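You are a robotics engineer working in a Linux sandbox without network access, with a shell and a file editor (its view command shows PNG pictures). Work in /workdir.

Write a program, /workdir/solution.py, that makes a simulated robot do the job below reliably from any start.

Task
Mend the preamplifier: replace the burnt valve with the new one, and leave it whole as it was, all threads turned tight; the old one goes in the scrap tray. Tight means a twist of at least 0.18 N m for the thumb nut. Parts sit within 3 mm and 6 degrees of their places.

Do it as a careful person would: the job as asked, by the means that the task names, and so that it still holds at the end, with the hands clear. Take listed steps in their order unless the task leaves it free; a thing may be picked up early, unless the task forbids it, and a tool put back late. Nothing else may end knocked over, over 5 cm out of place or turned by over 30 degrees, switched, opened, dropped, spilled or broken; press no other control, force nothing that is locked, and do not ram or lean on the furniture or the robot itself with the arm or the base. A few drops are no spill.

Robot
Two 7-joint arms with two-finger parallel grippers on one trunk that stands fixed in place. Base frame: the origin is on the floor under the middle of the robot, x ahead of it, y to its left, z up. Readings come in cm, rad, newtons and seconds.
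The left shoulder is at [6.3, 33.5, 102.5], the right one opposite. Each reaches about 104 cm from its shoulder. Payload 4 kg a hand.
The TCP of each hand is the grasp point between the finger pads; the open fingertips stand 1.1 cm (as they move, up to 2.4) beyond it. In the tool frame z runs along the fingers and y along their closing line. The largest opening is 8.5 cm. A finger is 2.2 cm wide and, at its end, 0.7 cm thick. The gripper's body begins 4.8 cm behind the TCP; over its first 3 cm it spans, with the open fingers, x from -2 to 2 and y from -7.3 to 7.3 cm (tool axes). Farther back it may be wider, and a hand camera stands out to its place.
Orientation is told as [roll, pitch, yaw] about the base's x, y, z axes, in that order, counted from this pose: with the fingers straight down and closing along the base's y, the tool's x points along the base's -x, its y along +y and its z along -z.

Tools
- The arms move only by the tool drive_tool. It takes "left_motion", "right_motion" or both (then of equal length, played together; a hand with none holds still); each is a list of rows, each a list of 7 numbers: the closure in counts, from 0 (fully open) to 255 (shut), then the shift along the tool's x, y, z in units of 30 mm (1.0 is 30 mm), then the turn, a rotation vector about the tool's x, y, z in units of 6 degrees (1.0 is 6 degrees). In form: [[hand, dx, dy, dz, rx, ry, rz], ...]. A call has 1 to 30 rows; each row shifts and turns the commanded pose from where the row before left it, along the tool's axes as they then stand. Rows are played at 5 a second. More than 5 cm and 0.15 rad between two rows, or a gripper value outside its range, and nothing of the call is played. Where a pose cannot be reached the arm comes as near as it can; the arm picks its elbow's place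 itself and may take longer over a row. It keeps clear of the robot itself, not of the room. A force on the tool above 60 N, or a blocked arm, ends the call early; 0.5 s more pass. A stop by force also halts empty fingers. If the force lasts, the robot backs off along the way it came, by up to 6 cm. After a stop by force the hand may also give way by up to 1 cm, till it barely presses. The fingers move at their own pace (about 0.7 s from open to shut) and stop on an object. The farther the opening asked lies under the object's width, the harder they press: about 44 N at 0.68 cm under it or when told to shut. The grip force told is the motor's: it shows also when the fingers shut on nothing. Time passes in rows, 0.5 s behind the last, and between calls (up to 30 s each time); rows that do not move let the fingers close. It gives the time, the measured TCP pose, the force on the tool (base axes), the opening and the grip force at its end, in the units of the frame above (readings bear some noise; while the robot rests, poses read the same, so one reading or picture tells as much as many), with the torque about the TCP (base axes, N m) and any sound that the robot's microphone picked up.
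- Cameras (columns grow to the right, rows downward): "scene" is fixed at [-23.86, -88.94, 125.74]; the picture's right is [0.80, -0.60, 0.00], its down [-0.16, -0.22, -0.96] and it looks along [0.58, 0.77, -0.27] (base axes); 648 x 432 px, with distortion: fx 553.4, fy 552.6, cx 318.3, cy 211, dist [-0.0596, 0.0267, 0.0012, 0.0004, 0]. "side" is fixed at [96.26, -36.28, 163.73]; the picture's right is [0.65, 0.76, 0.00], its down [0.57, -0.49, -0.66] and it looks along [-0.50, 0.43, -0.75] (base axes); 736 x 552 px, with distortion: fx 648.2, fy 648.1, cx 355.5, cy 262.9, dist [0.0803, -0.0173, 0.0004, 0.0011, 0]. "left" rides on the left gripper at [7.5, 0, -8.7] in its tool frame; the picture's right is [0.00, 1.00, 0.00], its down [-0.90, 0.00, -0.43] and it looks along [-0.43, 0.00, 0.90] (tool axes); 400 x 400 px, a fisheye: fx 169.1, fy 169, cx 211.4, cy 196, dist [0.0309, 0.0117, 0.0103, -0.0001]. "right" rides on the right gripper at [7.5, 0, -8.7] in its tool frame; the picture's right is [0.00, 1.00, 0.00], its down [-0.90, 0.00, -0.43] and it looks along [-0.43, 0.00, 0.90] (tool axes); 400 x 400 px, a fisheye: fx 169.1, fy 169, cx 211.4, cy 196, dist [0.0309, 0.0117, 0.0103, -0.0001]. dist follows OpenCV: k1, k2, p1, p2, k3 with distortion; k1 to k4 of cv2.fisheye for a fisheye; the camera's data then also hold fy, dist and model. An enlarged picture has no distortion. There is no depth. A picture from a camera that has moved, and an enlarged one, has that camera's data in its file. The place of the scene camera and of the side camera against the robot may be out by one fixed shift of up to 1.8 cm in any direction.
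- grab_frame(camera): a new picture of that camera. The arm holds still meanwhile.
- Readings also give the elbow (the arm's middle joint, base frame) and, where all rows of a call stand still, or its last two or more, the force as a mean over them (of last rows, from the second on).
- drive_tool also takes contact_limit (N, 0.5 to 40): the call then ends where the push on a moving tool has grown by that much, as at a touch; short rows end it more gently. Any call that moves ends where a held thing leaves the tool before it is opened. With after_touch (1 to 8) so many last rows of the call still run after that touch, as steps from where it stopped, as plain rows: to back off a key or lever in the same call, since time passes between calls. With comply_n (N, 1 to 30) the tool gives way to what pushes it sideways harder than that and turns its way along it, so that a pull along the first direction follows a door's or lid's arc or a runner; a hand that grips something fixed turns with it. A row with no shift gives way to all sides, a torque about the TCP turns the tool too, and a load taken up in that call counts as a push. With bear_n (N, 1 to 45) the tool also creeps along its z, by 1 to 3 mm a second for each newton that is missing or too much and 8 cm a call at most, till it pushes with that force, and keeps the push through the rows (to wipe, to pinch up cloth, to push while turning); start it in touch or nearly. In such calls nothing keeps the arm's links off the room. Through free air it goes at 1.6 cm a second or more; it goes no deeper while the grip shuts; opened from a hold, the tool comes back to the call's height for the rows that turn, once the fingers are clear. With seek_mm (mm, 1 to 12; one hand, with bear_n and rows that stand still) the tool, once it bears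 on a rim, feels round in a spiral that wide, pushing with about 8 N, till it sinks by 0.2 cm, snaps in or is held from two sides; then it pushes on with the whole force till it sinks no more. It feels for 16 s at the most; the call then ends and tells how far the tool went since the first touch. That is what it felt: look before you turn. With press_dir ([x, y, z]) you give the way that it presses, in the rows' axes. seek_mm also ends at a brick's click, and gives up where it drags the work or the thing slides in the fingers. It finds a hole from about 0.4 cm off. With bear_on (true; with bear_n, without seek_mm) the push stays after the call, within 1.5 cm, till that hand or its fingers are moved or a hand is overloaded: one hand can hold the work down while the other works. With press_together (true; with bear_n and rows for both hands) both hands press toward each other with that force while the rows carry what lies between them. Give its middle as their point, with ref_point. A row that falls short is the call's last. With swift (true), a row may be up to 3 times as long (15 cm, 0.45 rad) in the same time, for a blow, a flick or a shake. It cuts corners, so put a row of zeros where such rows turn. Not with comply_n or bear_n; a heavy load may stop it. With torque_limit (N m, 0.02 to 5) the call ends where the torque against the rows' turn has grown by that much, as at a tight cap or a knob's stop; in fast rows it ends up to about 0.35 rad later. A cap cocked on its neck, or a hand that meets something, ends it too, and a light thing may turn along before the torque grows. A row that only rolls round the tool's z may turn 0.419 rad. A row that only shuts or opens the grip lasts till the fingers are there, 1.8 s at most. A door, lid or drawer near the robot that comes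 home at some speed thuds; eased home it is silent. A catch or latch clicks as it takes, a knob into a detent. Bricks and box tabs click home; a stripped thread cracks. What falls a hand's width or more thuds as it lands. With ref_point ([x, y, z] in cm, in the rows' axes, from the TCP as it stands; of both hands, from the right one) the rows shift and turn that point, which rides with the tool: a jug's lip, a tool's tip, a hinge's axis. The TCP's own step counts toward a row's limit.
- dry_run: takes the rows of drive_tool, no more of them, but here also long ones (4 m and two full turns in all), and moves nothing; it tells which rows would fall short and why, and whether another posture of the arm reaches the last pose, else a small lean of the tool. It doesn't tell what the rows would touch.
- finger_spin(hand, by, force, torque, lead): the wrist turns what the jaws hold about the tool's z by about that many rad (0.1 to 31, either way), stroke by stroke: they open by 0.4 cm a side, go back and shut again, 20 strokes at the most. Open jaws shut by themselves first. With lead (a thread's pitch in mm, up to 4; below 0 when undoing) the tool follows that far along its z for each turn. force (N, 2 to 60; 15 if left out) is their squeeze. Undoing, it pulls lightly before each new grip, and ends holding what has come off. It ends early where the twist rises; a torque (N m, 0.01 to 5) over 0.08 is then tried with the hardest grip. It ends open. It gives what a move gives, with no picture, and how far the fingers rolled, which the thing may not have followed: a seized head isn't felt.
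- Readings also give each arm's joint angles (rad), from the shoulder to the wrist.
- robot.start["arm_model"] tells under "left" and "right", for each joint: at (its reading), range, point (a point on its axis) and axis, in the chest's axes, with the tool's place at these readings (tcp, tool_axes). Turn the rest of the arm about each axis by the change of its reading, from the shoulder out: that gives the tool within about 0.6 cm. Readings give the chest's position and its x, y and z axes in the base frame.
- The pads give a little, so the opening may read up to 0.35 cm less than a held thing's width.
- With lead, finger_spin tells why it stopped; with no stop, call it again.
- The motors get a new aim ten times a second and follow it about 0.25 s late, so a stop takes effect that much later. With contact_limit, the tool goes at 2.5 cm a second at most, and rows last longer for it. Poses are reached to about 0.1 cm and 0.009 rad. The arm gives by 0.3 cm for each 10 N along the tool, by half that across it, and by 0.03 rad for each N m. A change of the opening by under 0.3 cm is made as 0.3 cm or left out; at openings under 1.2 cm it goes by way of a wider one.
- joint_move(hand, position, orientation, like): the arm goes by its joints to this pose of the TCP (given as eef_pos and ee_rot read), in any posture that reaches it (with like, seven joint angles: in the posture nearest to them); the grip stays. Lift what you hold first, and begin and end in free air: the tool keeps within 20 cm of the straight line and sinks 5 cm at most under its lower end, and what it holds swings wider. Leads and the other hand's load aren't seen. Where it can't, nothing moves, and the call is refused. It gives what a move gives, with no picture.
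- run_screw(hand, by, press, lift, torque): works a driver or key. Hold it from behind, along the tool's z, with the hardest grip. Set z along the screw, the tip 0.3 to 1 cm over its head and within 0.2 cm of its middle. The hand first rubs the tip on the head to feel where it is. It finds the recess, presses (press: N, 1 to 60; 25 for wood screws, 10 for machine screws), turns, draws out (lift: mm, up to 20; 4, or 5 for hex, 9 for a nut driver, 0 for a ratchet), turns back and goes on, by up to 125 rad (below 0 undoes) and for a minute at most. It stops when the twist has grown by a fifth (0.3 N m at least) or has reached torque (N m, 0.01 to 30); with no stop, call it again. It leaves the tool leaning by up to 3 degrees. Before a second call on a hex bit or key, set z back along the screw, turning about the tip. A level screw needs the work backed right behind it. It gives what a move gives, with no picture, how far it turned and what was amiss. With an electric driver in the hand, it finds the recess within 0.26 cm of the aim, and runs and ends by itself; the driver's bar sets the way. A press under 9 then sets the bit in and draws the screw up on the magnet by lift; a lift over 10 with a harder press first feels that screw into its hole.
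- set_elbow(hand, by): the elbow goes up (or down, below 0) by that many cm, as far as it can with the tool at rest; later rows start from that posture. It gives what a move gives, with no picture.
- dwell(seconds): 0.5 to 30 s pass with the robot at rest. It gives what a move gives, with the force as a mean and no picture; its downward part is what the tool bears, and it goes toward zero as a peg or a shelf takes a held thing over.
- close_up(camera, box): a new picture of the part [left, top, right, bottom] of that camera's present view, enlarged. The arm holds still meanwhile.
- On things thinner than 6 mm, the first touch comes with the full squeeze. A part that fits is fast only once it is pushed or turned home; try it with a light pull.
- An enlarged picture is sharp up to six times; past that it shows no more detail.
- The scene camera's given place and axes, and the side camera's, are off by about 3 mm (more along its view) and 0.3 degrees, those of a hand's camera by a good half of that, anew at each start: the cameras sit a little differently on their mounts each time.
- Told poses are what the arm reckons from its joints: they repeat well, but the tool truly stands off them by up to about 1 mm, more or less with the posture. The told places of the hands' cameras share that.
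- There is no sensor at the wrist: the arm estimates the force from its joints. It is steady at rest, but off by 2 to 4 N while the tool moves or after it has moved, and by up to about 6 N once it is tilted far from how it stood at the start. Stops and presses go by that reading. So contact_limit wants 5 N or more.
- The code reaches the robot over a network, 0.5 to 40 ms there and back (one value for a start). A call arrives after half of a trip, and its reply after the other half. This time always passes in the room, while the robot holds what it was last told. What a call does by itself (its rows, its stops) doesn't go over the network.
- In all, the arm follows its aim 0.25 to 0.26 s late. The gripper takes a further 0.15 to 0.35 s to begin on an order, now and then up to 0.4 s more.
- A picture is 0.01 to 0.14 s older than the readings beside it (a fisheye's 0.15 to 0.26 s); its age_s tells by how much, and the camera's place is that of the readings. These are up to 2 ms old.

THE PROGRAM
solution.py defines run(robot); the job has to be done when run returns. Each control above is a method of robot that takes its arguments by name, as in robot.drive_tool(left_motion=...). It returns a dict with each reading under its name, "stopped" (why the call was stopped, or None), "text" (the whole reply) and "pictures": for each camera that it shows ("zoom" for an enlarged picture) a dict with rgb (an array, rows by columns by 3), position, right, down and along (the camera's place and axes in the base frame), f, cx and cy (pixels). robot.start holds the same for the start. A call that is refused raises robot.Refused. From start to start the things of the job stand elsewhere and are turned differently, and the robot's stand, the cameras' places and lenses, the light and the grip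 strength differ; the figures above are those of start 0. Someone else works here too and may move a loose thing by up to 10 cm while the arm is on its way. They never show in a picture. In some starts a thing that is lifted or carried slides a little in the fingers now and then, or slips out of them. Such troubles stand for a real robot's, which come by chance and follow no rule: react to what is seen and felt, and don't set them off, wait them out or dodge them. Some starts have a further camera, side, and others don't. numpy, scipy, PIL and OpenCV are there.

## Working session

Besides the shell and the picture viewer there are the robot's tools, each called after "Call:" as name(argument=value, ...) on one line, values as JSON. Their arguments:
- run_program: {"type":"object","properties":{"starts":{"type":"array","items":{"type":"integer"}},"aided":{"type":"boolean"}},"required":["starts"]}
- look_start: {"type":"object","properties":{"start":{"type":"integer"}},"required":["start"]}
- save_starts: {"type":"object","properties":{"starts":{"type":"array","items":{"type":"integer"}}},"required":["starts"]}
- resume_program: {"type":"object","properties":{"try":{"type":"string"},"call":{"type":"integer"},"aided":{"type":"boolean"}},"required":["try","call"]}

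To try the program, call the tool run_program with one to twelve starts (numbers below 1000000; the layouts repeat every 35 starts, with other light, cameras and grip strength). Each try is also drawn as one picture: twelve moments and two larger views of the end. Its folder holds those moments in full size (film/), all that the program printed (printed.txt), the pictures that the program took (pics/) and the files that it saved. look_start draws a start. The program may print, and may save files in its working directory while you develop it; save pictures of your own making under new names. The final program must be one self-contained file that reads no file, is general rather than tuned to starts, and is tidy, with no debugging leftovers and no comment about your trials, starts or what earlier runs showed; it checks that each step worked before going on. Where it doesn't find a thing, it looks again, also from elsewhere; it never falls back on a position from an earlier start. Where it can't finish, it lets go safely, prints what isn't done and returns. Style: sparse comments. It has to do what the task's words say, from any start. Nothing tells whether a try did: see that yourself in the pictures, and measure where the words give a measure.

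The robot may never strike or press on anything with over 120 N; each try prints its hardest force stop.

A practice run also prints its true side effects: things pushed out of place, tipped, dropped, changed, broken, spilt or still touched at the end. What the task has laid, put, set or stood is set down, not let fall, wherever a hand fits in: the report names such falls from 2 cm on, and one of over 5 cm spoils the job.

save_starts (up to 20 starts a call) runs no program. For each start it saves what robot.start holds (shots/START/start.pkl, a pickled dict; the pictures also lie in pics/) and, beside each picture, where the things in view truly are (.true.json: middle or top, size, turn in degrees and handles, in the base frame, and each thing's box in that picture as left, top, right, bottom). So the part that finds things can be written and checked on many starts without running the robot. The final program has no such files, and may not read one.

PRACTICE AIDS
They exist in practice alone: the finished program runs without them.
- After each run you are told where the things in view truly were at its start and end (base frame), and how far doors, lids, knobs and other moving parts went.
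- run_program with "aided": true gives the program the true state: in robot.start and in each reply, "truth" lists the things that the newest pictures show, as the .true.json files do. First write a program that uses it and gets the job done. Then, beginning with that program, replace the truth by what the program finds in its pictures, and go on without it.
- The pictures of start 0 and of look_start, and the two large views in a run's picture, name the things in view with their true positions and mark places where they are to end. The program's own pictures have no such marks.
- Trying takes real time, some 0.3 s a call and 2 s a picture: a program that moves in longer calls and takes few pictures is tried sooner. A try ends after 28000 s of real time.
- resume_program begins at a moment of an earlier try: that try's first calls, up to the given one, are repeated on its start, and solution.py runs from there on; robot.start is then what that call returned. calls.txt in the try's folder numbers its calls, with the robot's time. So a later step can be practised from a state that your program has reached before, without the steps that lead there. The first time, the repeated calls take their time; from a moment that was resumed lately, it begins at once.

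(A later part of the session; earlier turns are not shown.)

Call:
run_program(starts=[0,3,12,18,25,32], aided=true)

```text
start 0: the program ran to its end; ended at 1606 s after 741 calls; force stops 0; side effects: none; picture: runs/020_start0/film.png
truly, at the start (base frame, cm): preamplifier chassis middle [56.8, 4.6, 84.1], turned -90.0 degrees; valve cage middle [54.9, 4.6, 85.4], turned -90.0 degrees; valve middle [54.9, 9.1, 85.0], turned -90.0 degrees; valve middle [54.9, 4.6, 85.0], turned -90.0 degrees; valve middle [61.3, -12.9, 80.9], turned -90.0 degrees; thumb nut middle [54.9, 12.8, 90.6], turned -90.0 degrees; thumb nut middle [54.9, -3.6, 90.6], turned -90.0 degrees; burnt valve middle [54.9, 0.1, 85.0], turned -90.0 degrees; scrap tray top [53.3, -22.6, 77.3], turned -90.0 degrees; scrap tray middle [53.3, -22.6, 78.4], turned -90.0 degrees
truly, at the end (base frame, cm): preamplifier chassis middle [56.9, 4.6, 84.1], turned -90.0 degrees; valve cage middle [55.0, 4.8, 85.4], turned -90.0 degrees; valve middle [55.0, 9.1, 85.0], turned -90.0 degrees; valve middle [55.0, 4.6, 85.0], turned -90.0 degrees; valve middle [54.9, 0.1, 85.0], turned -90.0 degrees; thumb nut middle [55.0, 12.8, 90.6], turned 98.0 degrees; thumb nut middle [54.9, -3.6, 90.6], turned -77.0 degrees; burnt valve middle [53.3, -22.2, 78.8], turned 39.0 degrees; scrap tray top [53.4, -22.6, 77.3], turned -90.0 degrees; scrap tray middle [53.4, -22.6, 78.4], turned -90.0 degrees; preamplifier leaflet middle [57.5, 66.1, 89.3], turned -84.0 degrees; disc writer verify button middle [73.0, -35.3, 80.2], slid to -0.0 (shut 0.0, open 0.2); cable tester test button middle [74.2, 39.5, 80.7], slid to -0.0 (shut 0.0, open 0.2); drum sampler erase button middle [73.5, -52.5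, 80.7], slid to -0.0 (shut 0.0, open 0.2); disc writer write button middle [73.0, -23.7, 80.2], slid to -0.0 (shut 0.0, open 0.2); cassette deck power switch middle [75.9, 21.0, 83.5], turned to 0.0 degrees (shut 0.0, open 50.0)
truly, parts that move: cable tester test button slides from 0 (shut) to 2 (open) mm: -0 at the start, -0 to -0 on the way, -0 at the end; cassette deck power switch turns from 0 (shut) to 50 (open) degrees: 0 at the start, 0 to 0 on the way, 0 at the end; disc writer verify button slides from 0 (shut) to 2 (open) mm: -0 at the start, -0 to -0 on the way, -0 at the end; drum sampler erase button slides from 0 (shut) to 2 (open) mm: -0 at the start, -0 to -0 on the way, -0 at the end; disc writer write button slides from 0 (shut) to 2 (open) mm: -0 at the start, -0 to -0 on the way, -0 at the end; cassette deck forward button slides from 0 (shut) to 2 (open) mm: -0 at the start, -0 to -0 on the way, -0 at the end; cassette deck play button slides from 0 (shut) to 2 (open) mm: -0 at the start, -0 to -0 on the way, -0 at the end; cassette deck stop button slides from 0 (shut) to 2 (open) mm: -0 at the start, -0 to -0 on the way, -0 at the end
5 t-0.0,-0.0 share [0.86, 0.86, 0.36] moved [0.08, 0.02, 0.09] y-0.00 t0.0,-0.0 | thumb nut err[0.07, -0.07, 0.23] tilt0
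  LOC #722 right nut True [54.97, -3.59, 91.54] y-89.85 t-0.0,-0.0 by [0.03, -0.02, 0.0] thumb nut err[0.07, 0.01, 0.14]
   #723 l drive n5 {'contact_limit': 8.0} p[54.96, -3.61, 92.56] w4.40 F[-2.0, -1.0, 0.4] q[0.5, 0.8, -0.3, 1.0, 0.2, 1.3, 0.8]
   #724 l drive n1  p[54.95, -3.6, 92.69] w4.40 F[-1.9, -1.1, -1.2] q[0.5, 0.8, -0.3, 1.0, 0.2, 1.3, 0.8]
   #725 l drive n1  p[54.95, -3.61, 92.67] w4.40 F[-1.9, -1.2, -1.3] q[0.5, 0.8, -0.3, 1.0, 0.2, 1.3, 0.8]
   #726 l finge n0 {'by': 31} p[54.95, -3.5, 92.7] w3.72 F[0.1, 0.8, -2.6] q[0.5, 0.8, -0.3, 1.0, 0.2, 1.3, 1.0] stopped=the twist at the wrist rose to the torque asked for fingers rolled=0.035
   #727 l drive n1  p[54.95, -3.5, 92.7] w4.40 F[0.1, 0.8, -2.6] q[0.5, 0.8, -0.3, 1.0, 0.2, 1.3, 1.0]
   #728 l drive n1  p[54.9, -3.54, 95.2] w4.40 F[-0.6, 1.5, -1.5] q[0.5, 0.8, -0.3, 0.9, 0.2, 1.4, 1.0]
   #729 l drive n3  p[55.08, 4.13, 95.31] w4.40 F[-1.2, -0.8, 0.1] q[0.4, 0.7, -0.3, 1.2, 0.2, 1.3, 0.9]
   #730 l drive n1  p[55.11, 4.14, 95.18] w4.40 F[-1.8, 0.1, 0.8] q[0.4, 0.7, -0.3, 1.2, 0.2, 1.3, 0.9]
   #731 l drive n1  p[55.11, 4.14, 95.19] w4.40 F[-2.0, 0.2, 0.8] q[0.4, 0.7, -0.3, 1.2, 0.2, 1.3, 0.9]
  fit #733 sight:locate [54.96, -3.57, 91.3] y-89.85 t0.0,-0.0 share [0.96, 0.29, 0.29] moved [0.18, -0.12, -0.03] y-0.00 t0.0,0.0 | thumb nut err[0.06, 0.03, -0.1] tilt0
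   #734 l drive n1  p[55.1, 4.12, 95.29] w4.40 F[-1.0, 0.8, 0.7] q[0.4, 0.7, -0.3, 1.2, 0.2, 1.3, 0.9]
   #735 l drive n3  p[55.02, -3.6, 95.15] w4.40 F[-1.2, 0.8, -0.1] q[0.5, 0.8, -0.3, 0.9, 0.2, 1.4, 0.8]
   #736 l drive n1  p[54.91, -3.55, 94.98] w4.40 F[-0.6, 0.4, -1.0] q[0.5, 0.8, -0.3, 0.9, 0.2, 1.4, 0.8]
  fit #738 sight:locate [54.95, -3.62, 91.53] y-89.85 t0.0,-0.0 share [0.81, 0.81, 0.35] moved [0.05, -0.01, 0.19] y-0.00 t0.0,0.0 | thumb nut err[0.05, -0.02, 0.13] tilt0
  LOC #738 right nut True [54.95, -3.57, 91.33] y-89.85 t0.0,-0.0 by [-0.12, -0.18, 0.0] thumb nut err[0.05, 0.03, -0.07]
Done: screw on the right nut.
   #739 l drive n1  p[54.92, -3.56, 95.22] w4.40 F[-1.7, 1.2, 0.1] q[0.5, 0.8, -0.3, 0.9, 0.2, 1.4, 0.8]
   #740 l drive n6  p[49.81, 0.52, 113.79] w4.40 F[-2.5, 0.7, -1.8] q[0.5, 0.6, -0.3, 0.7, 0.2, 1.8, 0.8]
   #741 l joint n0  p[50.27, 39.5, 115.49] w4.40 F[-0.7, 1.1, -0.1] q[-0.2, 0.3, -0.0, 1.1, 0.0, 1.7, 1.1]








































 calls 742 real 1740 began 10:10:00

start 3: the program ran to its end; ended at 1517 s after 697 calls; force stops 0; side effects: none; picture: runs/020_start3/film.png
truly, at the start (base frame, cm): preamplifier chassis middle [57.0, -46.5, 84.1], turned -135.0 degrees; valve cage middle [55.6, -45.2, 85.4], turned -135.0 degrees; valve middle [58.8, -42.0, 85.0], turned -135.0 degrees; valve middle [55.6, -45.2, 85.0], turned -135.0 degrees; valve middle [47.9, -62.1, 80.9], turned -135.0 degrees; thumb nut middle [61.4, -39.3, 90.6], turned -135.0 degrees; thumb nut middle [49.9, -51.0, 90.6], turned -135.0 degrees; burnt valve middle [52.5, -48.4, 85.0], turned -135.0 degrees; scrap tray top [35.4, -63.4, 77.3], turned -135.0 degrees; scrap tray middle [35.4, -63.4, 78.4], turned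 -135.0 degrees
truly, at the end (base frame, cm): preamplifier chassis middle [57.0, -46.5, 84.1], turned -135.0 degrees; valve cage middle [55.6, -45.2, 85.4], turned -134.0 degrees; valve middle [58.8, -42.0, 85.0], turned -135.0 degrees; valve middle [55.6, -45.2, 85.0], turned -135.0 degrees; valve middle [52.4, -48.4, 85.0], turned -135.0 degrees; thumb nut middle [61.4, -39.3, 90.6], turned 30.0 degrees; thumb nut middle [49.8, -51.0, 90.6], turned 118.0 degrees; burnt valve middle [34.9, -63.2, 78.8], turned -39.0 degrees; scrap tray top [35.4, -63.4, 77.3], turned -135.0 degrees; preamplifier service board middle [57.0, -46.5, 77.1], turned -135.0 degrees; cassette deck stop button middle [67.9, -58.7, 82.6], slid to -0.0 (shut 0.0, open 0.2); cassette deck forward button middle [70.7, -55.8, 82.6], slid to -0.0 (shut 0.0, open 0.2); cassette deck dub button middle [65.1, -61.5, 82.6], slid to -0.0 (shut 0.0, open 0.2); cassette deck play button middle [73.5, -53.0, 82.6], slid to -0.0 (shut 0.0, open 0.2); cassette deck rewind button middle [76.4, -50.2, 82.6], slid to -0.0 (shut 0.0, open 0.2); cassette deck input knob middle [61.2, -67.5, 83.1], turned to 162.0 degrees (shut 0.0, open 270.0)
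truly, parts that move: cassette deck stop button slides from 0 (shut) to 2 (open) mm: -0 at the start, -0 to -0 on the way, -0 at the end; cassette deck forward button slides from 0 (shut) to 2 (open) mm: -0 at the start, -0 to -0 on the way, -0 at the end; cassette deck dub button slides from 0 (shut) to 2 (open) mm: -0 at the start, -0 to -0 on the way, -0 at the end; cassette deck play button slides from 0 (shut) to 2 (open) mm: -0 at the start, -0 to -0 on the way, -0 at the end; cassette deck rewind button slides from 0 (shut) to 2 (open) mm: -0 at the start, -0 to -0 on the way, -0 at the end; cassette deck input knob turns from 0 (shut) to 270 (open) degrees: 162 at the start, 162 to 162 on the way, 162 at the end; cassette deck power switch turns from 0 (shut) to 50 (open) degrees: 0 at the start, 0 to 0 on the way, 0 at the end; cable tester test button slides from 0 (shut) to 2 (open) mm: -0 at the start, -0 to -0 on the way, -0 at the end
ve n1  p[49.79, -51.0, 95.0] w4.45 F[1.0, 0.4, -0.5] q[0.0, 0.5, 0.6, 1.6, -0.3, 1.2, -1.1]
   #678 r drive n5 {'contact_limit': 8.0} p[49.71, -51.08, 92.57] w4.45 F[1.0, -0.3, 0.2] q[-0.0, 0.5, 0.6, 1.6, -0.3, 1.1, -1.1]
   #679 r drive n1  p[49.74, -51.05, 92.56] w4.45 F[1.1, -0.3, 0.1] q[0.0, 0.5, 0.6, 1.6, -0.3, 1.1, -1.1]
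   #680 r drive n1  p[49.78, -51.04, 92.56] w4.45 F[0.8, -0.1, -0.5] q[0.0, 0.5, 0.6, 1.6, -0.3, 1.1, -1.1]
   #681 r drive n1  p[49.68, -51.07, 92.57] w4.45 F[1.1, -0.1, 0.0] q[-0.0, 0.5, 0.6, 1.6, -0.3, 1.1, -1.1]
   #682 r drive n1  p[49.67, -51.0, 92.47] w4.45 F[0.5, 1.1, 0.6] q[0.0, 0.5, 0.6, 1.6, -0.3, 1.1, -1.1]
   #683 r finge n0 {'by': 31} p[49.79, -51.05, 92.55] w3.87 F[1.1, 0.9, -0.2] q[0.0, 0.6, 0.7, 1.6, -0.4, 1.1, -1.0] stopped=the twist at the wrist rose to the torque asked for fingers rolled=2.496
   #684 r drive n1  p[49.79, -51.05, 92.55] w4.49 F[1.1, 0.8, -0.3] q[0.0, 0.6, 0.7, 1.6, -0.4, 1.1, -1.0]
   #685 r drive n1  p[49.78, -50.99, 95.35] w4.49 F[0.9, 1.3, 0.3] q[0.0, 0.5, 0.7, 1.6, -0.3, 1.2, -1.0]
   #686 r drive n3  p[51.52, -43.72, 95.36] w4.49 F[0.6, -1.0, 0.2] q[0.2, 0.5, 0.7, 1.6, -0.3, 1.2, -1.3]
   #687 r drive n1  p[51.52, -43.74, 95.36] w4.49 F[0.7, -0.6, 0.2] q[0.2, 0.5, 0.7, 1.6, -0.3, 1.2, -1.3]
   #688 r drive n1  p[51.52, -43.74, 95.36] w4.49 F[0.6, -0.6, 0.2] q[0.2, 0.5, 0.7, 1.6, -0.3, 1.2, -1.3]
  fit #690 sight:locate [49.72, -51.04, 91.42] y-104.36 t-0.0,-0.0 share [0.93, 0.91, 0.26] moved [0.05, 0.01, -0.02] y-0.00 t0.0,-0.0 | thumb nut err[-0.08, -0.04, 0.02] tilt0
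   #691 r drive n3  p[49.75, -50.93, 95.37] w4.49 F[1.7, 0.4, 0.6] q[0.0, 0.5, 0.7, 1.6, -0.3, 1.2, -1.1]
   #692 r drive n1  p[49.76, -51.08, 94.97] w4.49 F[1.7, -0.4, 1.3] q[0.0, 0.5, 0.7, 1.6, -0.4, 1.2, -1.1]
  fit #694 sight:locate [49.72, -51.07, 91.52] y-104.36 t-0.0,-0.0 share [0.81, 0.81, 0.44] moved [0.02, 0.0, 0.08] y-0.00 t0.0,0.0 | thumb nut err[-0.08, -0.07, 0.12] tilt0
  LOC #694 right nut True [49.72, -51.04, 91.44] y-104.36 t-0.0,-0.0 by [-0.0, -0.05, 0.0] thumb nut err[-0.08, -0.04, 0.04]
Done: screw on the right nut.
   #695 r drive n1  p[49.75, -51.08, 95.43] w4.49 F[1.7, -0.5, 0.3] q[0.0, 0.5, 0.7, 1.6, -0.3, 1.2, -1.1]
   #696 r drive n6  p[49.74, -50.99, 113.91] w4.49 F[1.5, 0.6, -0.4] q[0.0, 0.4, 0.7, 1.1, -0.3, 1.7, -1.2]
   #697 r joint n0  p[49.74, -39.42, 115.44] w4.49 F[1.5, 0.3, -0.6] q[-0.1, 0.3, 0.0, 1.1, -0.0, 1.7, 1.2]








































 calls 698 real 1665 began 10:09:19

start 12: the program ran to its end; ended at 1649 s after 757 calls; force stops 0; side effects: none; picture: runs/020_start12/film.png
truly, at the start (base frame, cm): preamplifier chassis middle [63.3, -5.3, 84.1], turned -91.0 degrees; valve cage middle [61.4, -5.2, 85.4], turned -91.0 degrees; valve middle [61.4, -0.7, 85.0], turned -91.0 degrees; valve middle [61.4, -5.2, 85.0], turned -91.0 degrees; valve middle [67.5, -22.8, 80.9], turned -91.0 degrees; thumb nut middle [61.5, 3.0, 90.6], turned -91.0 degrees; thumb nut middle [61.3, -13.4, 90.6], turned -91.0 degrees; burnt valve middle [61.3, -9.7, 85.0], turned -91.0 degrees; scrap tray top [59.4, -32.4, 77.3], turned -91.0 degrees
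truly, at the end (base frame, cm): preamplifier chassis middle [63.3, -5.3, 84.1], turned -91.0 degrees; valve cage middle [61.4, -5.2, 85.4], turned -91.0 degrees; valve middle [61.4, -0.7, 85.0], turned -91.0 degrees; valve middle [61.4, -5.2, 85.0], turned -91.0 degrees; valve middle [61.3, -9.7, 85.0], turned -91.0 degrees; thumb nut middle [61.5, 3.0, 90.6], turned -80.0 degrees; thumb nut middle [61.3, -13.4, 90.6], turned -143.0 degrees; burnt valve middle [59.2, -31.8, 78.8], turned 36.0 degrees; scrap tray top [59.4, -32.4, 77.3], turned -91.0 degrees; preamplifier leaflet middle [61.6, 54.4, 89.3], turned -92.0 degrees; scrap tray middle [59.4, -32.4, 78.4], turned -91.0 degrees
truly, parts that move: disc writer verify button slides from 0 (shut) to 2 (open) mm: -0 at the start, -0 to -0 on the way, -0 at the end; cassette deck input knob turns from 0 (shut) to 270 (open) degrees: 162 at the start, 162 to 162 on the way, 162 at the end; cassette deck dub button slides from 0 (shut) to 2 (open) mm: -0 at the start, -0 to -0 on the way, -0 at the end; cassette deck stop button slides from 0 (shut) to 2 (open) mm: -0 at the start, -0 to -0 on the way, -0 at the end; cassette deck forward button slides from 0 (shut) to 2 (open) mm: -0 at the start, -0 to -0 on the way, -0 at the end; disc writer write button slides from 0 (shut) to 2 (open) mm: -0 at the start, -0 to -0 on the way, -0 at the end; cassette deck play button slides from 0 (shut) to 2 (open) mm: -0 at the start, -0 to -0 on the way, -0 at the end; cassette deck rewind button slides from 0 (shut) to 2 (open) mm: -0 at the start, -0 to -0 on the way, -0 at the end
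.1, -0.2, 1.3, -1.3]
  fit #739 sight:locate [61.35, -13.61, 91.59] y-60.57 t0.0,-0.0 share [0.81, 0.81, 0.32] moved [0.02, 0.01, 0.07] y0.00 t0.0,0.0 | thumb nut err[0.05, -0.21, 0.19] tilt0
  LOC #739 right nut True [61.34, -13.59, 91.51] y-60.57 t0.0,-0.0 by [0.01, -0.01, 0.0] thumb nut err[0.04, -0.19, 0.11]
   #740 r drive n1  p[61.33, -13.58, 95.11] w4.39 F[2.1, 1.3, -1.8] q[0.4, 0.7, 0.2, 1.1, -0.2, 1.3, -1.3]
   #741 r drive n5 {'contact_limit': 8.0} p[61.34, -13.57, 92.65] w4.39 F[1.9, 0.6, -1.2] q[0.4, 0.7, 0.2, 1.1, -0.2, 1.3, -1.3]
   #742 r drive n1  p[61.33, -13.56, 92.63] w4.39 F[1.4, 0.4, -1.1] q[0.4, 0.8, 0.2, 1.1, -0.2, 1.3, -1.3]
   #743 r finge n0 {'by': 31} p[61.32, -13.51, 92.62] w3.79 F[2.1, 2.2, -2.0] q[0.5, 0.8, 0.3, 1.1, -0.2, 1.3, -1.5] stopped=the twist at the wrist rose to the torque asked for fingers rolled=0.192
   #744 r drive n1  p[61.32, -13.51, 92.62] w4.39 F[2.1, 1.8, -1.9] q[0.5, 0.8, 0.3, 1.1, -0.2, 1.3, -1.5]
   #745 r drive n1  p[61.28, -13.53, 95.37] w4.39 F[2.1, 0.6, -1.9] q[0.5, 0.7, 0.3, 1.1, -0.2, 1.3, -1.5]
   #746 r drive n3  p[57.64, -7.14, 95.47] w4.39 F[1.6, 1.7, -1.7] q[0.6, 0.7, 0.2, 1.1, -0.2, 1.3, -1.4]
   #747 r drive n1  p[57.64, -7.19, 95.38] w4.39 F[0.8, 0.6, -1.3] q[0.6, 0.7, 0.2, 1.1, -0.2, 1.3, -1.4]
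   #748 r drive n1  p[57.63, -7.18, 95.43] w4.39 F[1.7, 1.0, -1.4] q[0.6, 0.7, 0.2, 1.1, -0.2, 1.3, -1.4]
  fit #750 sight:locate [61.35, -13.62, 91.49] y-60.57 t-0.0,-0.0 share [0.92, 0.89, 0.24] moved [-0.01, -0.08, -0.02] y0.00 t0.0,-0.0 | thumb nut err[0.05, -0.22, 0.09] tilt0
   #751 r drive n3  p[61.38, -13.65, 95.31] w4.39 F[2.4, 0.2, -1.8] q[0.4, 0.7, 0.2, 1.1, -0.2, 1.3, -1.3]
   #752 r drive n1  p[61.31, -13.58, 95.23] w4.39 F[2.0, 0.9, -1.8] q[0.4, 0.7, 0.2, 1.1, -0.2, 1.3, -1.3]
  fit #754 sight:locate [61.36, -13.67, 91.63] y-60.57 t0.0,-0.0 share [0.81, 0.81, 0.3] moved [0.04, -0.02, 0.12] y0.00 t0.0,0.0 | thumb nut err[0.06, -0.27, 0.23] tilt0
  LOC #754 right nut True [61.34, -13.63, 91.51] y-60.57 t0.0,-0.0 by [-0.08, -0.04, 0.0] thumb nut err[0.04, -0.23, 0.11]
Done: screw on the right nut.
   #755 r drive n1  p[61.37, -13.61, 95.42] w4.39 F[1.6, 1.4, -1.3] q[0.4, 0.7, 0.2, 1.1, -0.2, 1.3, -1.3]
   #756 r drive n6  p[57.41, -15.16, 113.98] w4.39 F[1.6, 0.2, -3.6] q[0.4, 0.6, 0.2, 0.7, -0.1, 1.8, -1.3]
   #757 r joint n0  p[50.19, -39.51, 115.53] w4.39 F[1.6, 1.4, -2.2] q[-0.2, 0.3, -0.0, 1.1, 0.0, 1.7, 1.1]








































 calls 758 real 1712 began 10:10:02

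start 18: the program ran to its end; ended at 1560 s after 732 calls; force stops 0; side effects: none; picture: runs/020_start18/film.png
truly, at the start (base frame, cm): preamplifier chassis middle [70.2, 15.1, 84.1], turned -91.0 degrees; valve cage middle [68.3, 15.1, 85.4], turned -91.0 degrees; valve middle [68.3, 19.6, 85.0], turned -91.0 degrees; valve middle [68.3, 15.1, 85.0], turned -91.0 degrees; valve middle [74.4, -2.5, 80.9], turned -91.0 degrees; thumb nut middle [68.4, 23.3, 90.6], turned -91.0 degrees; thumb nut middle [68.1, 6.9, 90.6], turned -91.0 degrees; burnt valve middle [68.2, 10.6, 85.0], turned -91.0 degrees; scrap tray top [66.3, -12.1, 77.3], turned -91.0 degrees
truly, at the end (base frame, cm): preamplifier chassis middle [70.2, 15.1, 84.1], turned -91.0 degrees; valve cage middle [68.3, 15.0, 85.4], turned -91.0 degrees; valve middle [68.3, 19.6, 85.0], turned -91.0 degrees; valve middle [68.3, 15.1, 85.0], turned -91.0 degrees; valve middle [68.2, 10.6, 85.0], turned -151.0 degrees; thumb nut middle [68.4, 23.3, 90.6], turned 144.0 degrees; thumb nut middle [68.1, 6.9, 90.6], turned 156.0 degrees; burnt valve middle [66.1, -11.8, 78.8], turned -57.0 degrees; scrap tray top [66.3, -12.1, 77.3], turned -91.0 degrees
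truly, parts that move: cassette deck stop button slides from 0 (shut) to 2 (open) mm: -0 at the start, -0 to -0 on the way, -0 at the end; cassette deck forward button slides from 0 (shut) to 2 (open) mm: -0 at the start, -0 to -0 on the way, -0 at the end; cassette deck dub button slides from 0 (shut) to 2 (open) mm: -0 at the start, -0 to -0 on the way, -0 at the end; cassette deck play button slides from 0 (shut) to 2 (open) mm: -0 at the start, -0 to -0 on the way, -0 at the end; cassette deck rewind button slides from 0 (shut) to 2 (open) mm: -0 at the start, -0 to -0 on the way, -0 at the end; cassette deck input knob turns from 0 (shut) to 270 (open) degrees: 162 at the start, 162 to 162 on the way, 162 at the end; disc writer write button slides from 0 (shut) to 2 (open) mm: -0 at the start, -0 to -0 on the way, -0 at the end; cassette deck power switch turns from 0 (shut) to 50 (open) degrees: 0 at the start, 0 to 0 on the way, 0 at the end
0, -0.2, 0.5, 0.2, 1.6, 1.2]
   #712 l drive n5 {'contact_limit': 8.0} p[68.12, 6.87, 92.64] w4.40 F[-0.7, -2.4, -2.7] q[0.4, 1.0, -0.2, 0.6, 0.2, 1.5, 1.1]
   #713 l drive n1  p[68.12, 6.86, 92.65] w4.40 F[-0.7, -2.4, -2.5] q[0.4, 1.0, -0.2, 0.6, 0.2, 1.5, 1.1]
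   #714 l drive n1  p[68.12, 7.02, 92.57] w4.40 F[1.1, -1.2, -0.8] q[0.3, 1.0, -0.2, 0.6, 0.2, 1.5, 1.1]
   #715 l drive n1  p[68.08, 6.88, 92.59] w4.40 F[0.0, -0.8, -2.2] q[0.4, 1.0, -0.2, 0.6, 0.2, 1.6, 1.1]
   #716 l drive n1  p[68.17, 6.9, 92.58] w4.40 F[0.9, 0.5, -1.0] q[0.3, 1.0, -0.2, 0.6, 0.2, 1.5, 1.1]
   #717 l finge n0 {'by': 31} p[68.13, 6.86, 92.62] w3.72 F[-1.7, -0.6, -1.6] q[0.4, 1.0, -0.2, 0.6, 0.2, 1.6, 1.2] stopped=the twist at the wrist rose to the torque asked for fingers rolled=0.96
   #718 l drive n1  p[68.13, 6.86, 92.62] w4.40 F[-1.6, -0.5, -1.5] q[0.4, 1.0, -0.2, 0.6, 0.2, 1.6, 1.2]
   #719 l drive n1  p[68.14, 6.87, 95.41] w4.40 F[0.7, -1.0, -1.5] q[0.4, 1.0, -0.2, 0.5, 0.2, 1.6, 1.2]
   #720 l drive n3  p[68.36, 14.4, 95.49] w4.40 F[0.0, -1.8, -2.8] q[0.2, 0.9, -0.2, 0.7, 0.2, 1.5, 1.2]
   #721 l drive n1  p[68.26, 14.3, 95.33] w4.40 F[-0.3, -3.0, -3.4] q[0.2, 0.9, -0.2, 0.7, 0.2, 1.5, 1.2]
   #722 l drive n1  p[68.31, 14.38, 95.37] w4.40 F[0.0, -1.3, -3.9] q[0.2, 0.9, -0.2, 0.7, 0.2, 1.5, 1.2]
  fit #724 sight:locate [68.13, 6.94, 91.43] y-91.07 t0.0,-0.0 share [0.94, 0.93, 0.27] moved [-0.06, -0.02, -0.1] y0.00 t0.0,0.0 | thumb nut err[0.03, 0.04, 0.03] tilt0
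   #725 l drive n1  p[68.29, 14.36, 95.48] w4.40 F[-0.1, -1.1, -3.1] q[0.2, 0.9, -0.2, 0.7, 0.2, 1.5, 1.2]
   #726 l drive n3  p[68.08, 7.0, 95.38] w4.40 F[-1.0, -1.0, -2.6] q[0.4, 1.0, -0.2, 0.5, 0.2, 1.6, 1.1]
   #727 l drive n1  p[68.2, 6.87, 95.08] w4.40 F[0.5, -0.8, -2.3] q[0.4, 1.0, -0.2, 0.5, 0.2, 1.6, 1.2]
  fit #729 sight:locate [68.15, 6.9, 91.59] y-91.07 t-0.0,-0.0 share [0.83, 0.83, 0.34] moved [0.04, 0.02, 0.06] y0.00 t0.0,-0.0 | thumb nut err[0.05, -0.0, 0.19] tilt0
  LOC #729 right nut True [68.15, 6.94, 91.52] y-91.07 t-0.0,-0.0 by [-0.0, 0.06, 0.0] thumb nut err[0.05, 0.04, 0.12]
Done: screw on the right nut.
   #730 l drive n1  p[68.17, 6.88, 95.47] w4.40 F[-0.7, -1.7, -1.6] q[0.4, 1.0, -0.2, 0.5, 0.2, 1.7, 1.2]
   #731 l drive n7  p[55.67, 12.23, 113.83] w4.40 F[-0.1, 0.0, -2.6] q[0.3, 0.6, -0.2, 0.7, 0.1, 1.8, 1.1]
   #732 l joint n0  p[49.71, 39.47, 115.5] w4.40 F[0.1, -0.6, -2.3] q[-0.2, 0.3, -0.0, 1.1, 0.0, 1.7, 1.2]








































 calls 733 real 1682 began 10:09:20

start 25: the program ran to its end; ended at 1504 s after 683 calls; force stops 0; side effects: none; picture: runs/020_start25/film.png
truly, at the start (base frame, cm): preamplifier chassis middle [41.2, 53.5, 84.1], turned -44.0 degrees; valve cage middle [39.9, 52.2, 85.4], turned -44.0 degrees; valve middle [36.6, 55.3, 85.0], turned -44.0 degrees; valve middle [39.9, 52.2, 85.0], turned -44.0 degrees; valve middle [56.9, 44.6, 80.9], turned -44.0 degrees; thumb nut middle [34.0, 57.9, 90.6], turned -44.0 degrees; thumb nut middle [45.8, 46.5, 90.6], turned -44.0 degrees; burnt valve middle [43.1, 49.1, 85.0], turned -44.0 degrees; scrap tray top [58.4, 32.2, 77.3], turned -44.0 degrees; preamplifier service board middle [41.2, 53.5, 77.1], turned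 -44.0 degrees; cassette deck dub button middle [58.0, 61.5, 82.6], slid to -0.0 (shut 0.0, open 0.2); cassette deck stop button middle [55.2, 64.3, 82.6], slid to -0.0 (shut 0.0, open 0.2); cassette deck forward button middle [52.3, 67.2, 82.6], slid to -0.0 (shut 0.0, open 0.2); cassette deck input knob middle [64.0, 57.6, 83.1], turned to 162.0 degrees (shut 0.0, open 270.0); cassette deck play button middle [49.5, 70.0, 82.6], slid to -0.0 (shut 0.0, open 0.2); cassette deck rewind button middle [46.7, 72.8, 82.6], slid to -0.0 (shut 0.0, open 0.2)
truly, at the end (base frame, cm): preamplifier chassis middle [41.2, 53.5, 84.1], turned -44.0 degrees; valve cage middle [39.8, 52.3, 85.4], turned -44.0 degrees; valve middle [36.6, 55.3, 85.0], turned -44.0 degrees; valve middle [39.9, 52.2, 85.0], turned -44.0 degrees; valve middle [43.1, 49.0, 85.0], turned -44.0 degrees; thumb nut middle [34.0, 57.8, 90.6], turned 118.0 degrees; thumb nut middle [45.8, 46.5, 90.6], turned -93.0 degrees; burnt valve middle [58.6, 31.8, 78.8], turned -33.0 degrees; scrap tray top [58.4, 32.1, 77.3], turned -44.0 degrees; scrap tray middle [58.4, 32.1, 78.4], turned -44.0 degrees; cassette deck input knob middle [64.0, 57.6, 83.1], turned to 162.0 degrees (shut 0.0, open 270.0); cassette deck dub button middle [58.0, 61.5, 82.6], slid to -0.0 (shut 0.0, open 0.2); cassette deck stop button middle [55.2, 64.3, 82.6], slid to -0.0 (shut 0.0, open 0.2); disc writer write button middle [71.9, 45.5, 80.2], slid to -0.0 (shut 0.0, open 0.2); preamplifier service board middle [41.2, 53.5, 77.1], turned -44.0 degrees; cassette deck forward button middle [52.3, 67.2, 82.6], slid to -0.0 (shut 0.0, open 0.2)
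truly, parts that move: cassette deck dub button slides from 0 (shut) to 2 (open) mm: -0 at the start, -0 to -0 on the way, -0 at the end; cassette deck stop button slides from 0 (shut) to 2 (open) mm: -0 at the start, -0 to -0 on the way, -0 at the end; cassette deck forward button slides from 0 (shut) to 2 (open) mm: -0 at the start, -0 to -0 on the way, -0 at the end; cassette deck input knob turns from 0 (shut) to 270 (open) degrees: 162 at the start, 162 to 162 on the way, 162 at the end; cassette deck play button slides from 0 (shut) to 2 (open) mm: -0 at the start, -0 to -0 on the way, -0 at the end; cassette deck rewind button slides from 0 (shut) to 2 (open) mm: -0 at the start, -0 to -0 on the way, -0 at the end; disc writer write button slides from 0 (shut) to 2 (open) mm: -0 at the start, -0 to -0 on the way, -0 at the end; cassette deck power switch turns from 0 (shut) to 50 (open) degrees: 0 at the start, 0 to 0 on the way, 0 at the end
02, -0.11, 0.1]
   #663 l drive n1  p[45.87, 46.41, 95.07] w4.41 F[0.9, -2.2, 0.9] q[-0.7, 0.4, -0.6, 1.7, 0.3, 1.1, 0.8]
   #664 l drive n5 {'contact_limit': 8.0} p[45.75, 46.4, 92.66] w4.41 F[0.5, -1.4, 0.7] q[-0.7, 0.5, -0.6, 1.8, 0.3, 1.0, 0.8]
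   #665 l drive n1  p[45.74, 46.39, 92.66] w4.41 F[0.3, -1.5, 0.8] q[-0.7, 0.5, -0.6, 1.8, 0.3, 1.0, 0.8]
   #666 l drive n1  p[45.86, 46.4, 92.55] w4.41 F[0.8, -1.5, -0.2] q[-0.7, 0.5, -0.6, 1.8, 0.3, 1.0, 0.8]
   #667 l drive n1  p[45.86, 46.4, 92.56] w4.41 F[0.6, -1.3, -0.1] q[-0.7, 0.5, -0.6, 1.8, 0.3, 1.0, 0.8]
   #668 l drive n1  p[45.8, 46.37, 92.6] w4.41 F[0.3, -1.2, -1.1] q[-0.7, 0.5, -0.6, 1.8, 0.3, 1.0, 0.8]
   #669 l finge n0 {'by': 31} p[45.82, 46.39, 92.61] w3.91 F[1.1, -0.5, -0.2] q[-0.8, 0.5, -0.7, 1.8, 0.4, 1.0, 1.2] stopped=the twist at the wrist rose to the torque asked for fingers rolled=0.367
   #670 l drive n1  p[45.82, 46.39, 92.61] w4.41 F[1.0, -0.4, -0.2] q[-0.8, 0.5, -0.7, 1.8, 0.4, 1.0, 1.2]
   #671 l drive n1  p[45.79, 46.39, 95.45] w4.41 F[-0.1, -0.5, -1.4] q[-0.8, 0.4, -0.7, 1.7, 0.3, 1.1, 1.3]
   #672 l drive n4  p[40.38, 51.66, 95.43] w4.41 F[1.0, -0.6, 0.8] q[-0.9, 0.4, -0.6, 1.8, 0.2, 1.0, 1.0]
   #673 l drive n1  p[40.4, 51.64, 95.4] w4.41 F[0.5, -0.6, 0.6] q[-0.9, 0.4, -0.6, 1.8, 0.2, 1.0, 1.0]
   #674 l drive n1  p[40.4, 51.64, 95.4] w4.41 F[0.5, -0.8, 0.6] q[-0.9, 0.4, -0.6, 1.8, 0.2, 1.0, 1.0]
  fit #676 sight:locate [45.78, 46.42, 91.39] y-44.03 t-0.0,0.0 share [0.9, 0.9, 0.23] moved [0.06, -0.03, -0.11] y-0.00 t-0.0,0.0 | thumb nut err[-0.02, -0.08, -0.01] tilt0
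   #677 l drive n3  p[45.74, 46.41, 95.39] w4.41 F[-0.6, 0.2, 0.4] q[-0.7, 0.4, -0.6, 1.7, 0.3, 1.1, 0.8]
   #678 l drive n1  p[45.81, 46.48, 95.08] w4.41 F[1.1, 0.0, 1.2] q[-0.7, 0.4, -0.6, 1.7, 0.3, 1.1, 0.8]
  fit #680 sight:locate [45.84, 46.36, 91.56] y-44.03 t0.0,-0.0 share [0.81, 0.78, 0.29] moved [0.09, 0.0, 0.06] y-0.00 t0.0,0.0 | thumb nut err[0.04, -0.14, 0.16] tilt0
  LOC #680 right nut True [45.78, 46.42, 91.5] y-44.03 t0.0,-0.0 by [0.02, -0.06, 0.0] thumb nut err[-0.02, -0.08, 0.1]
Done: screw on the right nut.
   #681 l drive n1  p[45.78, 46.49, 95.4] w4.41 F[0.3, -1.1, 0.3] q[-0.7, 0.4, -0.6, 1.7, 0.3, 1.1, 0.9]
   #682 l drive n6  p[45.69, 46.57, 113.98] w4.41 F[-0.7, -0.4, -0.9] q[-0.8, 0.3, -0.6, 1.3, 0.2, 1.6, 0.9]
   #683 l joint n0  p[50.33, 39.4, 115.53] w4.41 F[1.0, 0.1, -1.8] q[-0.2, 0.3, -0.0, 1.1, 0.0, 1.7, 1.1]








































 calls 684 real 1691 began 10:09:20

start 32: the program ran to its end; ended at 1739 s after 778 calls; force stops 0; side effects: none; picture: runs/020_start32/film.png
truly, at the start (base frame, cm): preamplifier chassis middle [42.2, 11.0, 84.1], turned -90.0 degrees; valve cage middle [40.3, 11.0, 85.4], turned -90.0 degrees; valve middle [40.4, 15.5, 85.0], turned -90.0 degrees; valve middle [40.3, 11.0, 85.0], turned -90.0 degrees; valve middle [46.6, -6.6, 80.9], turned -90.0 degrees; thumb nut middle [40.4, 19.2, 90.6], turned -90.0 degrees; thumb nut middle [40.3, 2.8, 90.6], turned -90.0 degrees; burnt valve middle [40.3, 6.5, 85.0], turned -90.0 degrees; scrap tray top [38.5, -16.2, 77.3], turned -90.0 degrees; cassette deck power switch middle [60.9, 31.0, 83.5], turned to 0.0 degrees (shut 0.0, open 50.0); cassette deck input knob middle [61.0, 0.5, 83.1], turned to 162.0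 degrees (shut 0.0, open 270.0); cassette deck rewind button middle [59.5, 23.5, 82.6], slid to -0.0 (shut 0.0, open 0.2); disc writer write button middle [58.0, -13.7, 80.2], slid to -0.0 (shut 0.0, open 0.2); cassette deck dub button middle [59.5, 7.5, 82.6], slid to -0.0 (shut 0.0, open 0.2); cassette deck play button middle [59.5, 19.5, 82.6], slid to -0.0 (shut 0.0, open 0.2); scrap tray middle [38.5, -16.2, 78.4], turned -90.0 degrees
truly, at the end (base frame, cm): preamplifier chassis middle [42.3, 11.0, 84.1], turned -90.0 degrees; valve cage middle [40.4, 10.9, 85.4], turned -91.0 degrees; valve middle [40.4, 15.5, 85.0], turned -90.0 degrees; valve middle [40.4, 11.0, 85.0], turned -90.0 degrees; valve middle [40.3, 6.5, 85.0], turned -90.0 degrees; thumb nut middle [40.4, 19.2, 90.6], turned -78.0 degrees; thumb nut middle [40.3, 2.8, 90.6], turned 38.0 degrees; burnt valve middle [38.3, -15.9, 78.8], turned 168.0 degrees; scrap tray top [38.6, -16.2, 77.3], turned -90.0 degrees; cassette deck power switch middle [60.9, 31.0, 83.5], turned to 0.0 degrees (shut 0.0, open 50.0); drum sampler erase button middle [58.5, -42.5, 80.7], slid to -0.0 (shut 0.0, open 0.2); drum sampler play button middle [61.5, -42.5, 80.7], slid to -0.0 (shut 0.0, open 0.2); cassette deck rewind button middle [59.5, 23.5, 82.6], slid to -0.0 (shut 0.0, open 0.2); cable tester test button middle [59.2, 49.5, 80.7], slid to -0.0 (shut 0.0, open 0.2); drum sampler record button middle [64.5, -42.5, 80.7], slid to -0.0 (shut 0.0, open 0.2); sampler hat pad middle [60.0, -50.6, 80.8], slid to -0.0 (shut 0.0, open 0.2)
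truly, parts that move: cassette deck power switch turns from 0 (shut) to 50 (open) degrees: 0 at the start, 0 to 0 on the way, 0 at the end; cassette deck input knob turns from 0 (shut) to 270 (open) degrees: 162 at the start, 162 to 162 on the way, 162 at the end; cassette deck rewind button slides from 0 (shut) to 2 (open) mm: -0 at the start, -0 to -0 on the way, -0 at the end; disc writer write button slides from 0 (shut) to 2 (open) mm: -0 at the start, -0 to -0 on the way, -0 at the end; cassette deck dub button slides from 0 (shut) to 2 (open) mm: -0 at the start, -0 to -0 on the way, -0 at the end; cassette deck play button slides from 0 (shut) to 2 (open) mm: -0 at the start, -0 to -0 on the way, -0 at the end; cable tester test button slides from 0 (shut) to 2 (open) mm: -0 at the start, -0 to -0 on the way, -0 at the end; drum sampler erase button slides from 0 (shut) to 2 (open) mm: -0 at the start, -0 to -0 on the way, -0 at the end
nut err[-0.01, -0.01, 0.08] tilt0
  LOC #758 right nut True [40.29, 2.8, 91.41] y-90.64 t-0.0,-0.0 by [-0.01, 0.02, 0.0] thumb nut err[-0.01, 0.0, 0.01]
   #759 l drive n1  p[40.25, 2.81, 95.14] w4.40 F[-0.1, 1.8, 0.7] q[0.4, 0.5, -0.5, 1.6, 0.3, 1.1, 0.6]
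   #760 l drive n6 {'contact_limit': 8.0} p[40.28, 2.82, 92.4] w4.40 F[1.2, 0.8, 2.1] q[0.4, 0.5, -0.5, 1.6, 0.3, 1.0, 0.6]
   #761 l drive n1  p[40.34, 2.7, 92.55] w4.40 F[-1.3, 1.3, 1.6] q[0.4, 0.5, -0.5, 1.6, 0.3, 1.0, 0.6]
   #762 l drive n1  p[40.33, 2.87, 92.55] w4.40 F[-0.7, 0.5, 0.4] q[0.4, 0.5, -0.5, 1.6, 0.3, 1.1, 0.6]
   #763 l drive n1  p[40.29, 2.83, 92.55] w4.40 F[-1.7, 0.1, 0.9] q[0.4, 0.5, -0.5, 1.6, 0.3, 1.1, 0.6]
   #764 l finge n0 {'by': 31} p[40.24, 2.81, 92.6] w3.92 F[-0.9, -1.3, 1.3] q[0.4, 0.5, -0.4, 1.6, 0.2, 1.0, 0.4] stopped=the twist at the wrist rose to the torque asked for fingers rolled=0.768
   #765 l drive n1  p[40.24, 2.81, 92.59] w4.40 F[-0.9, -1.4, 1.3] q[0.4, 0.5, -0.4, 1.6, 0.2, 1.0, 0.4]
   #766 l drive n1  p[40.19, 2.86, 95.32] w4.40 F[0.3, 0.5, 0.9] q[0.4, 0.5, -0.4, 1.6, 0.2, 1.1, 0.4]
   #767 l drive n3  p[40.34, 10.12, 95.35] w4.40 F[-0.7, 0.7, -0.1] q[0.2, 0.4, -0.5, 1.7, 0.2, 1.1, 0.8]
   #768 l drive n1  p[40.47, 10.24, 95.34] w4.40 F[-0.2, -1.2, 1.6] q[0.2, 0.4, -0.5, 1.7, 0.2, 1.1, 0.8]
   #769 l drive n1  p[40.46, 10.24, 95.33] w4.40 F[-0.1, -1.2, 1.6] q[0.2, 0.4, -0.5, 1.7, 0.2, 1.1, 0.8]
  fit #771 sight:locate [40.26, 2.8, 91.41] y-90.64 t0.0,-0.0 share [0.93, 0.91, 0.23] moved [-0.09, -0.04, 0.0] y0.00 t0.0,0.0 | thumb nut err[-0.04, 0.0, 0.01] tilt0
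   #772 l drive n3  p[40.27, 2.74, 95.22] w4.40 F[0.1, 2.1, 1.4] q[0.4, 0.5, -0.5, 1.6, 0.3, 1.1, 0.6]
   #773 l drive n1  p[40.2, 2.86, 95.03] w4.40 F[-0.3, 0.6, 1.3] q[0.4, 0.5, -0.5, 1.6, 0.3, 1.1, 0.6]
  fit #775 sight:locate [40.28, 2.82, 91.49] y-90.64 t-0.0,-0.0 share [0.83, 0.8, 0.27] moved [-0.02, 0.02, 0.09] y0.00 t0.0,-0.0 | thumb nut err[-0.02, 0.02, 0.09] tilt0
  LOC #775 right nut True [40.28, 2.8, 91.41] y-90.64 t-0.0,-0.0 by [-0.02, 0.09, 0.0] thumb nut err[-0.02, 0.0, 0.01]
Done: screw on the right nut.
   #776 l drive n1  p[40.22, 2.83, 95.36] w4.40 F[-0.6, 0.2, 1.1] q[0.4, 0.5, -0.5, 1.6, 0.3, 1.1, 0.6]
   #777 l drive n6  p[40.38, 2.82, 113.91] w4.40 F[0.8, -0.1, -0.2] q[0.4, 0.4, -0.5, 1.1, 0.2, 1.7, 0.7]
   #778 l joint n0  p[50.45, 38.72, 115.47] w4.40 F[0.2, -0.5, 1.8] q[-0.2, 0.3, -0.0, 1.1, 0.0, 1.7, 1.1]








































 calls 779 real 1916 began 10:09:19
```

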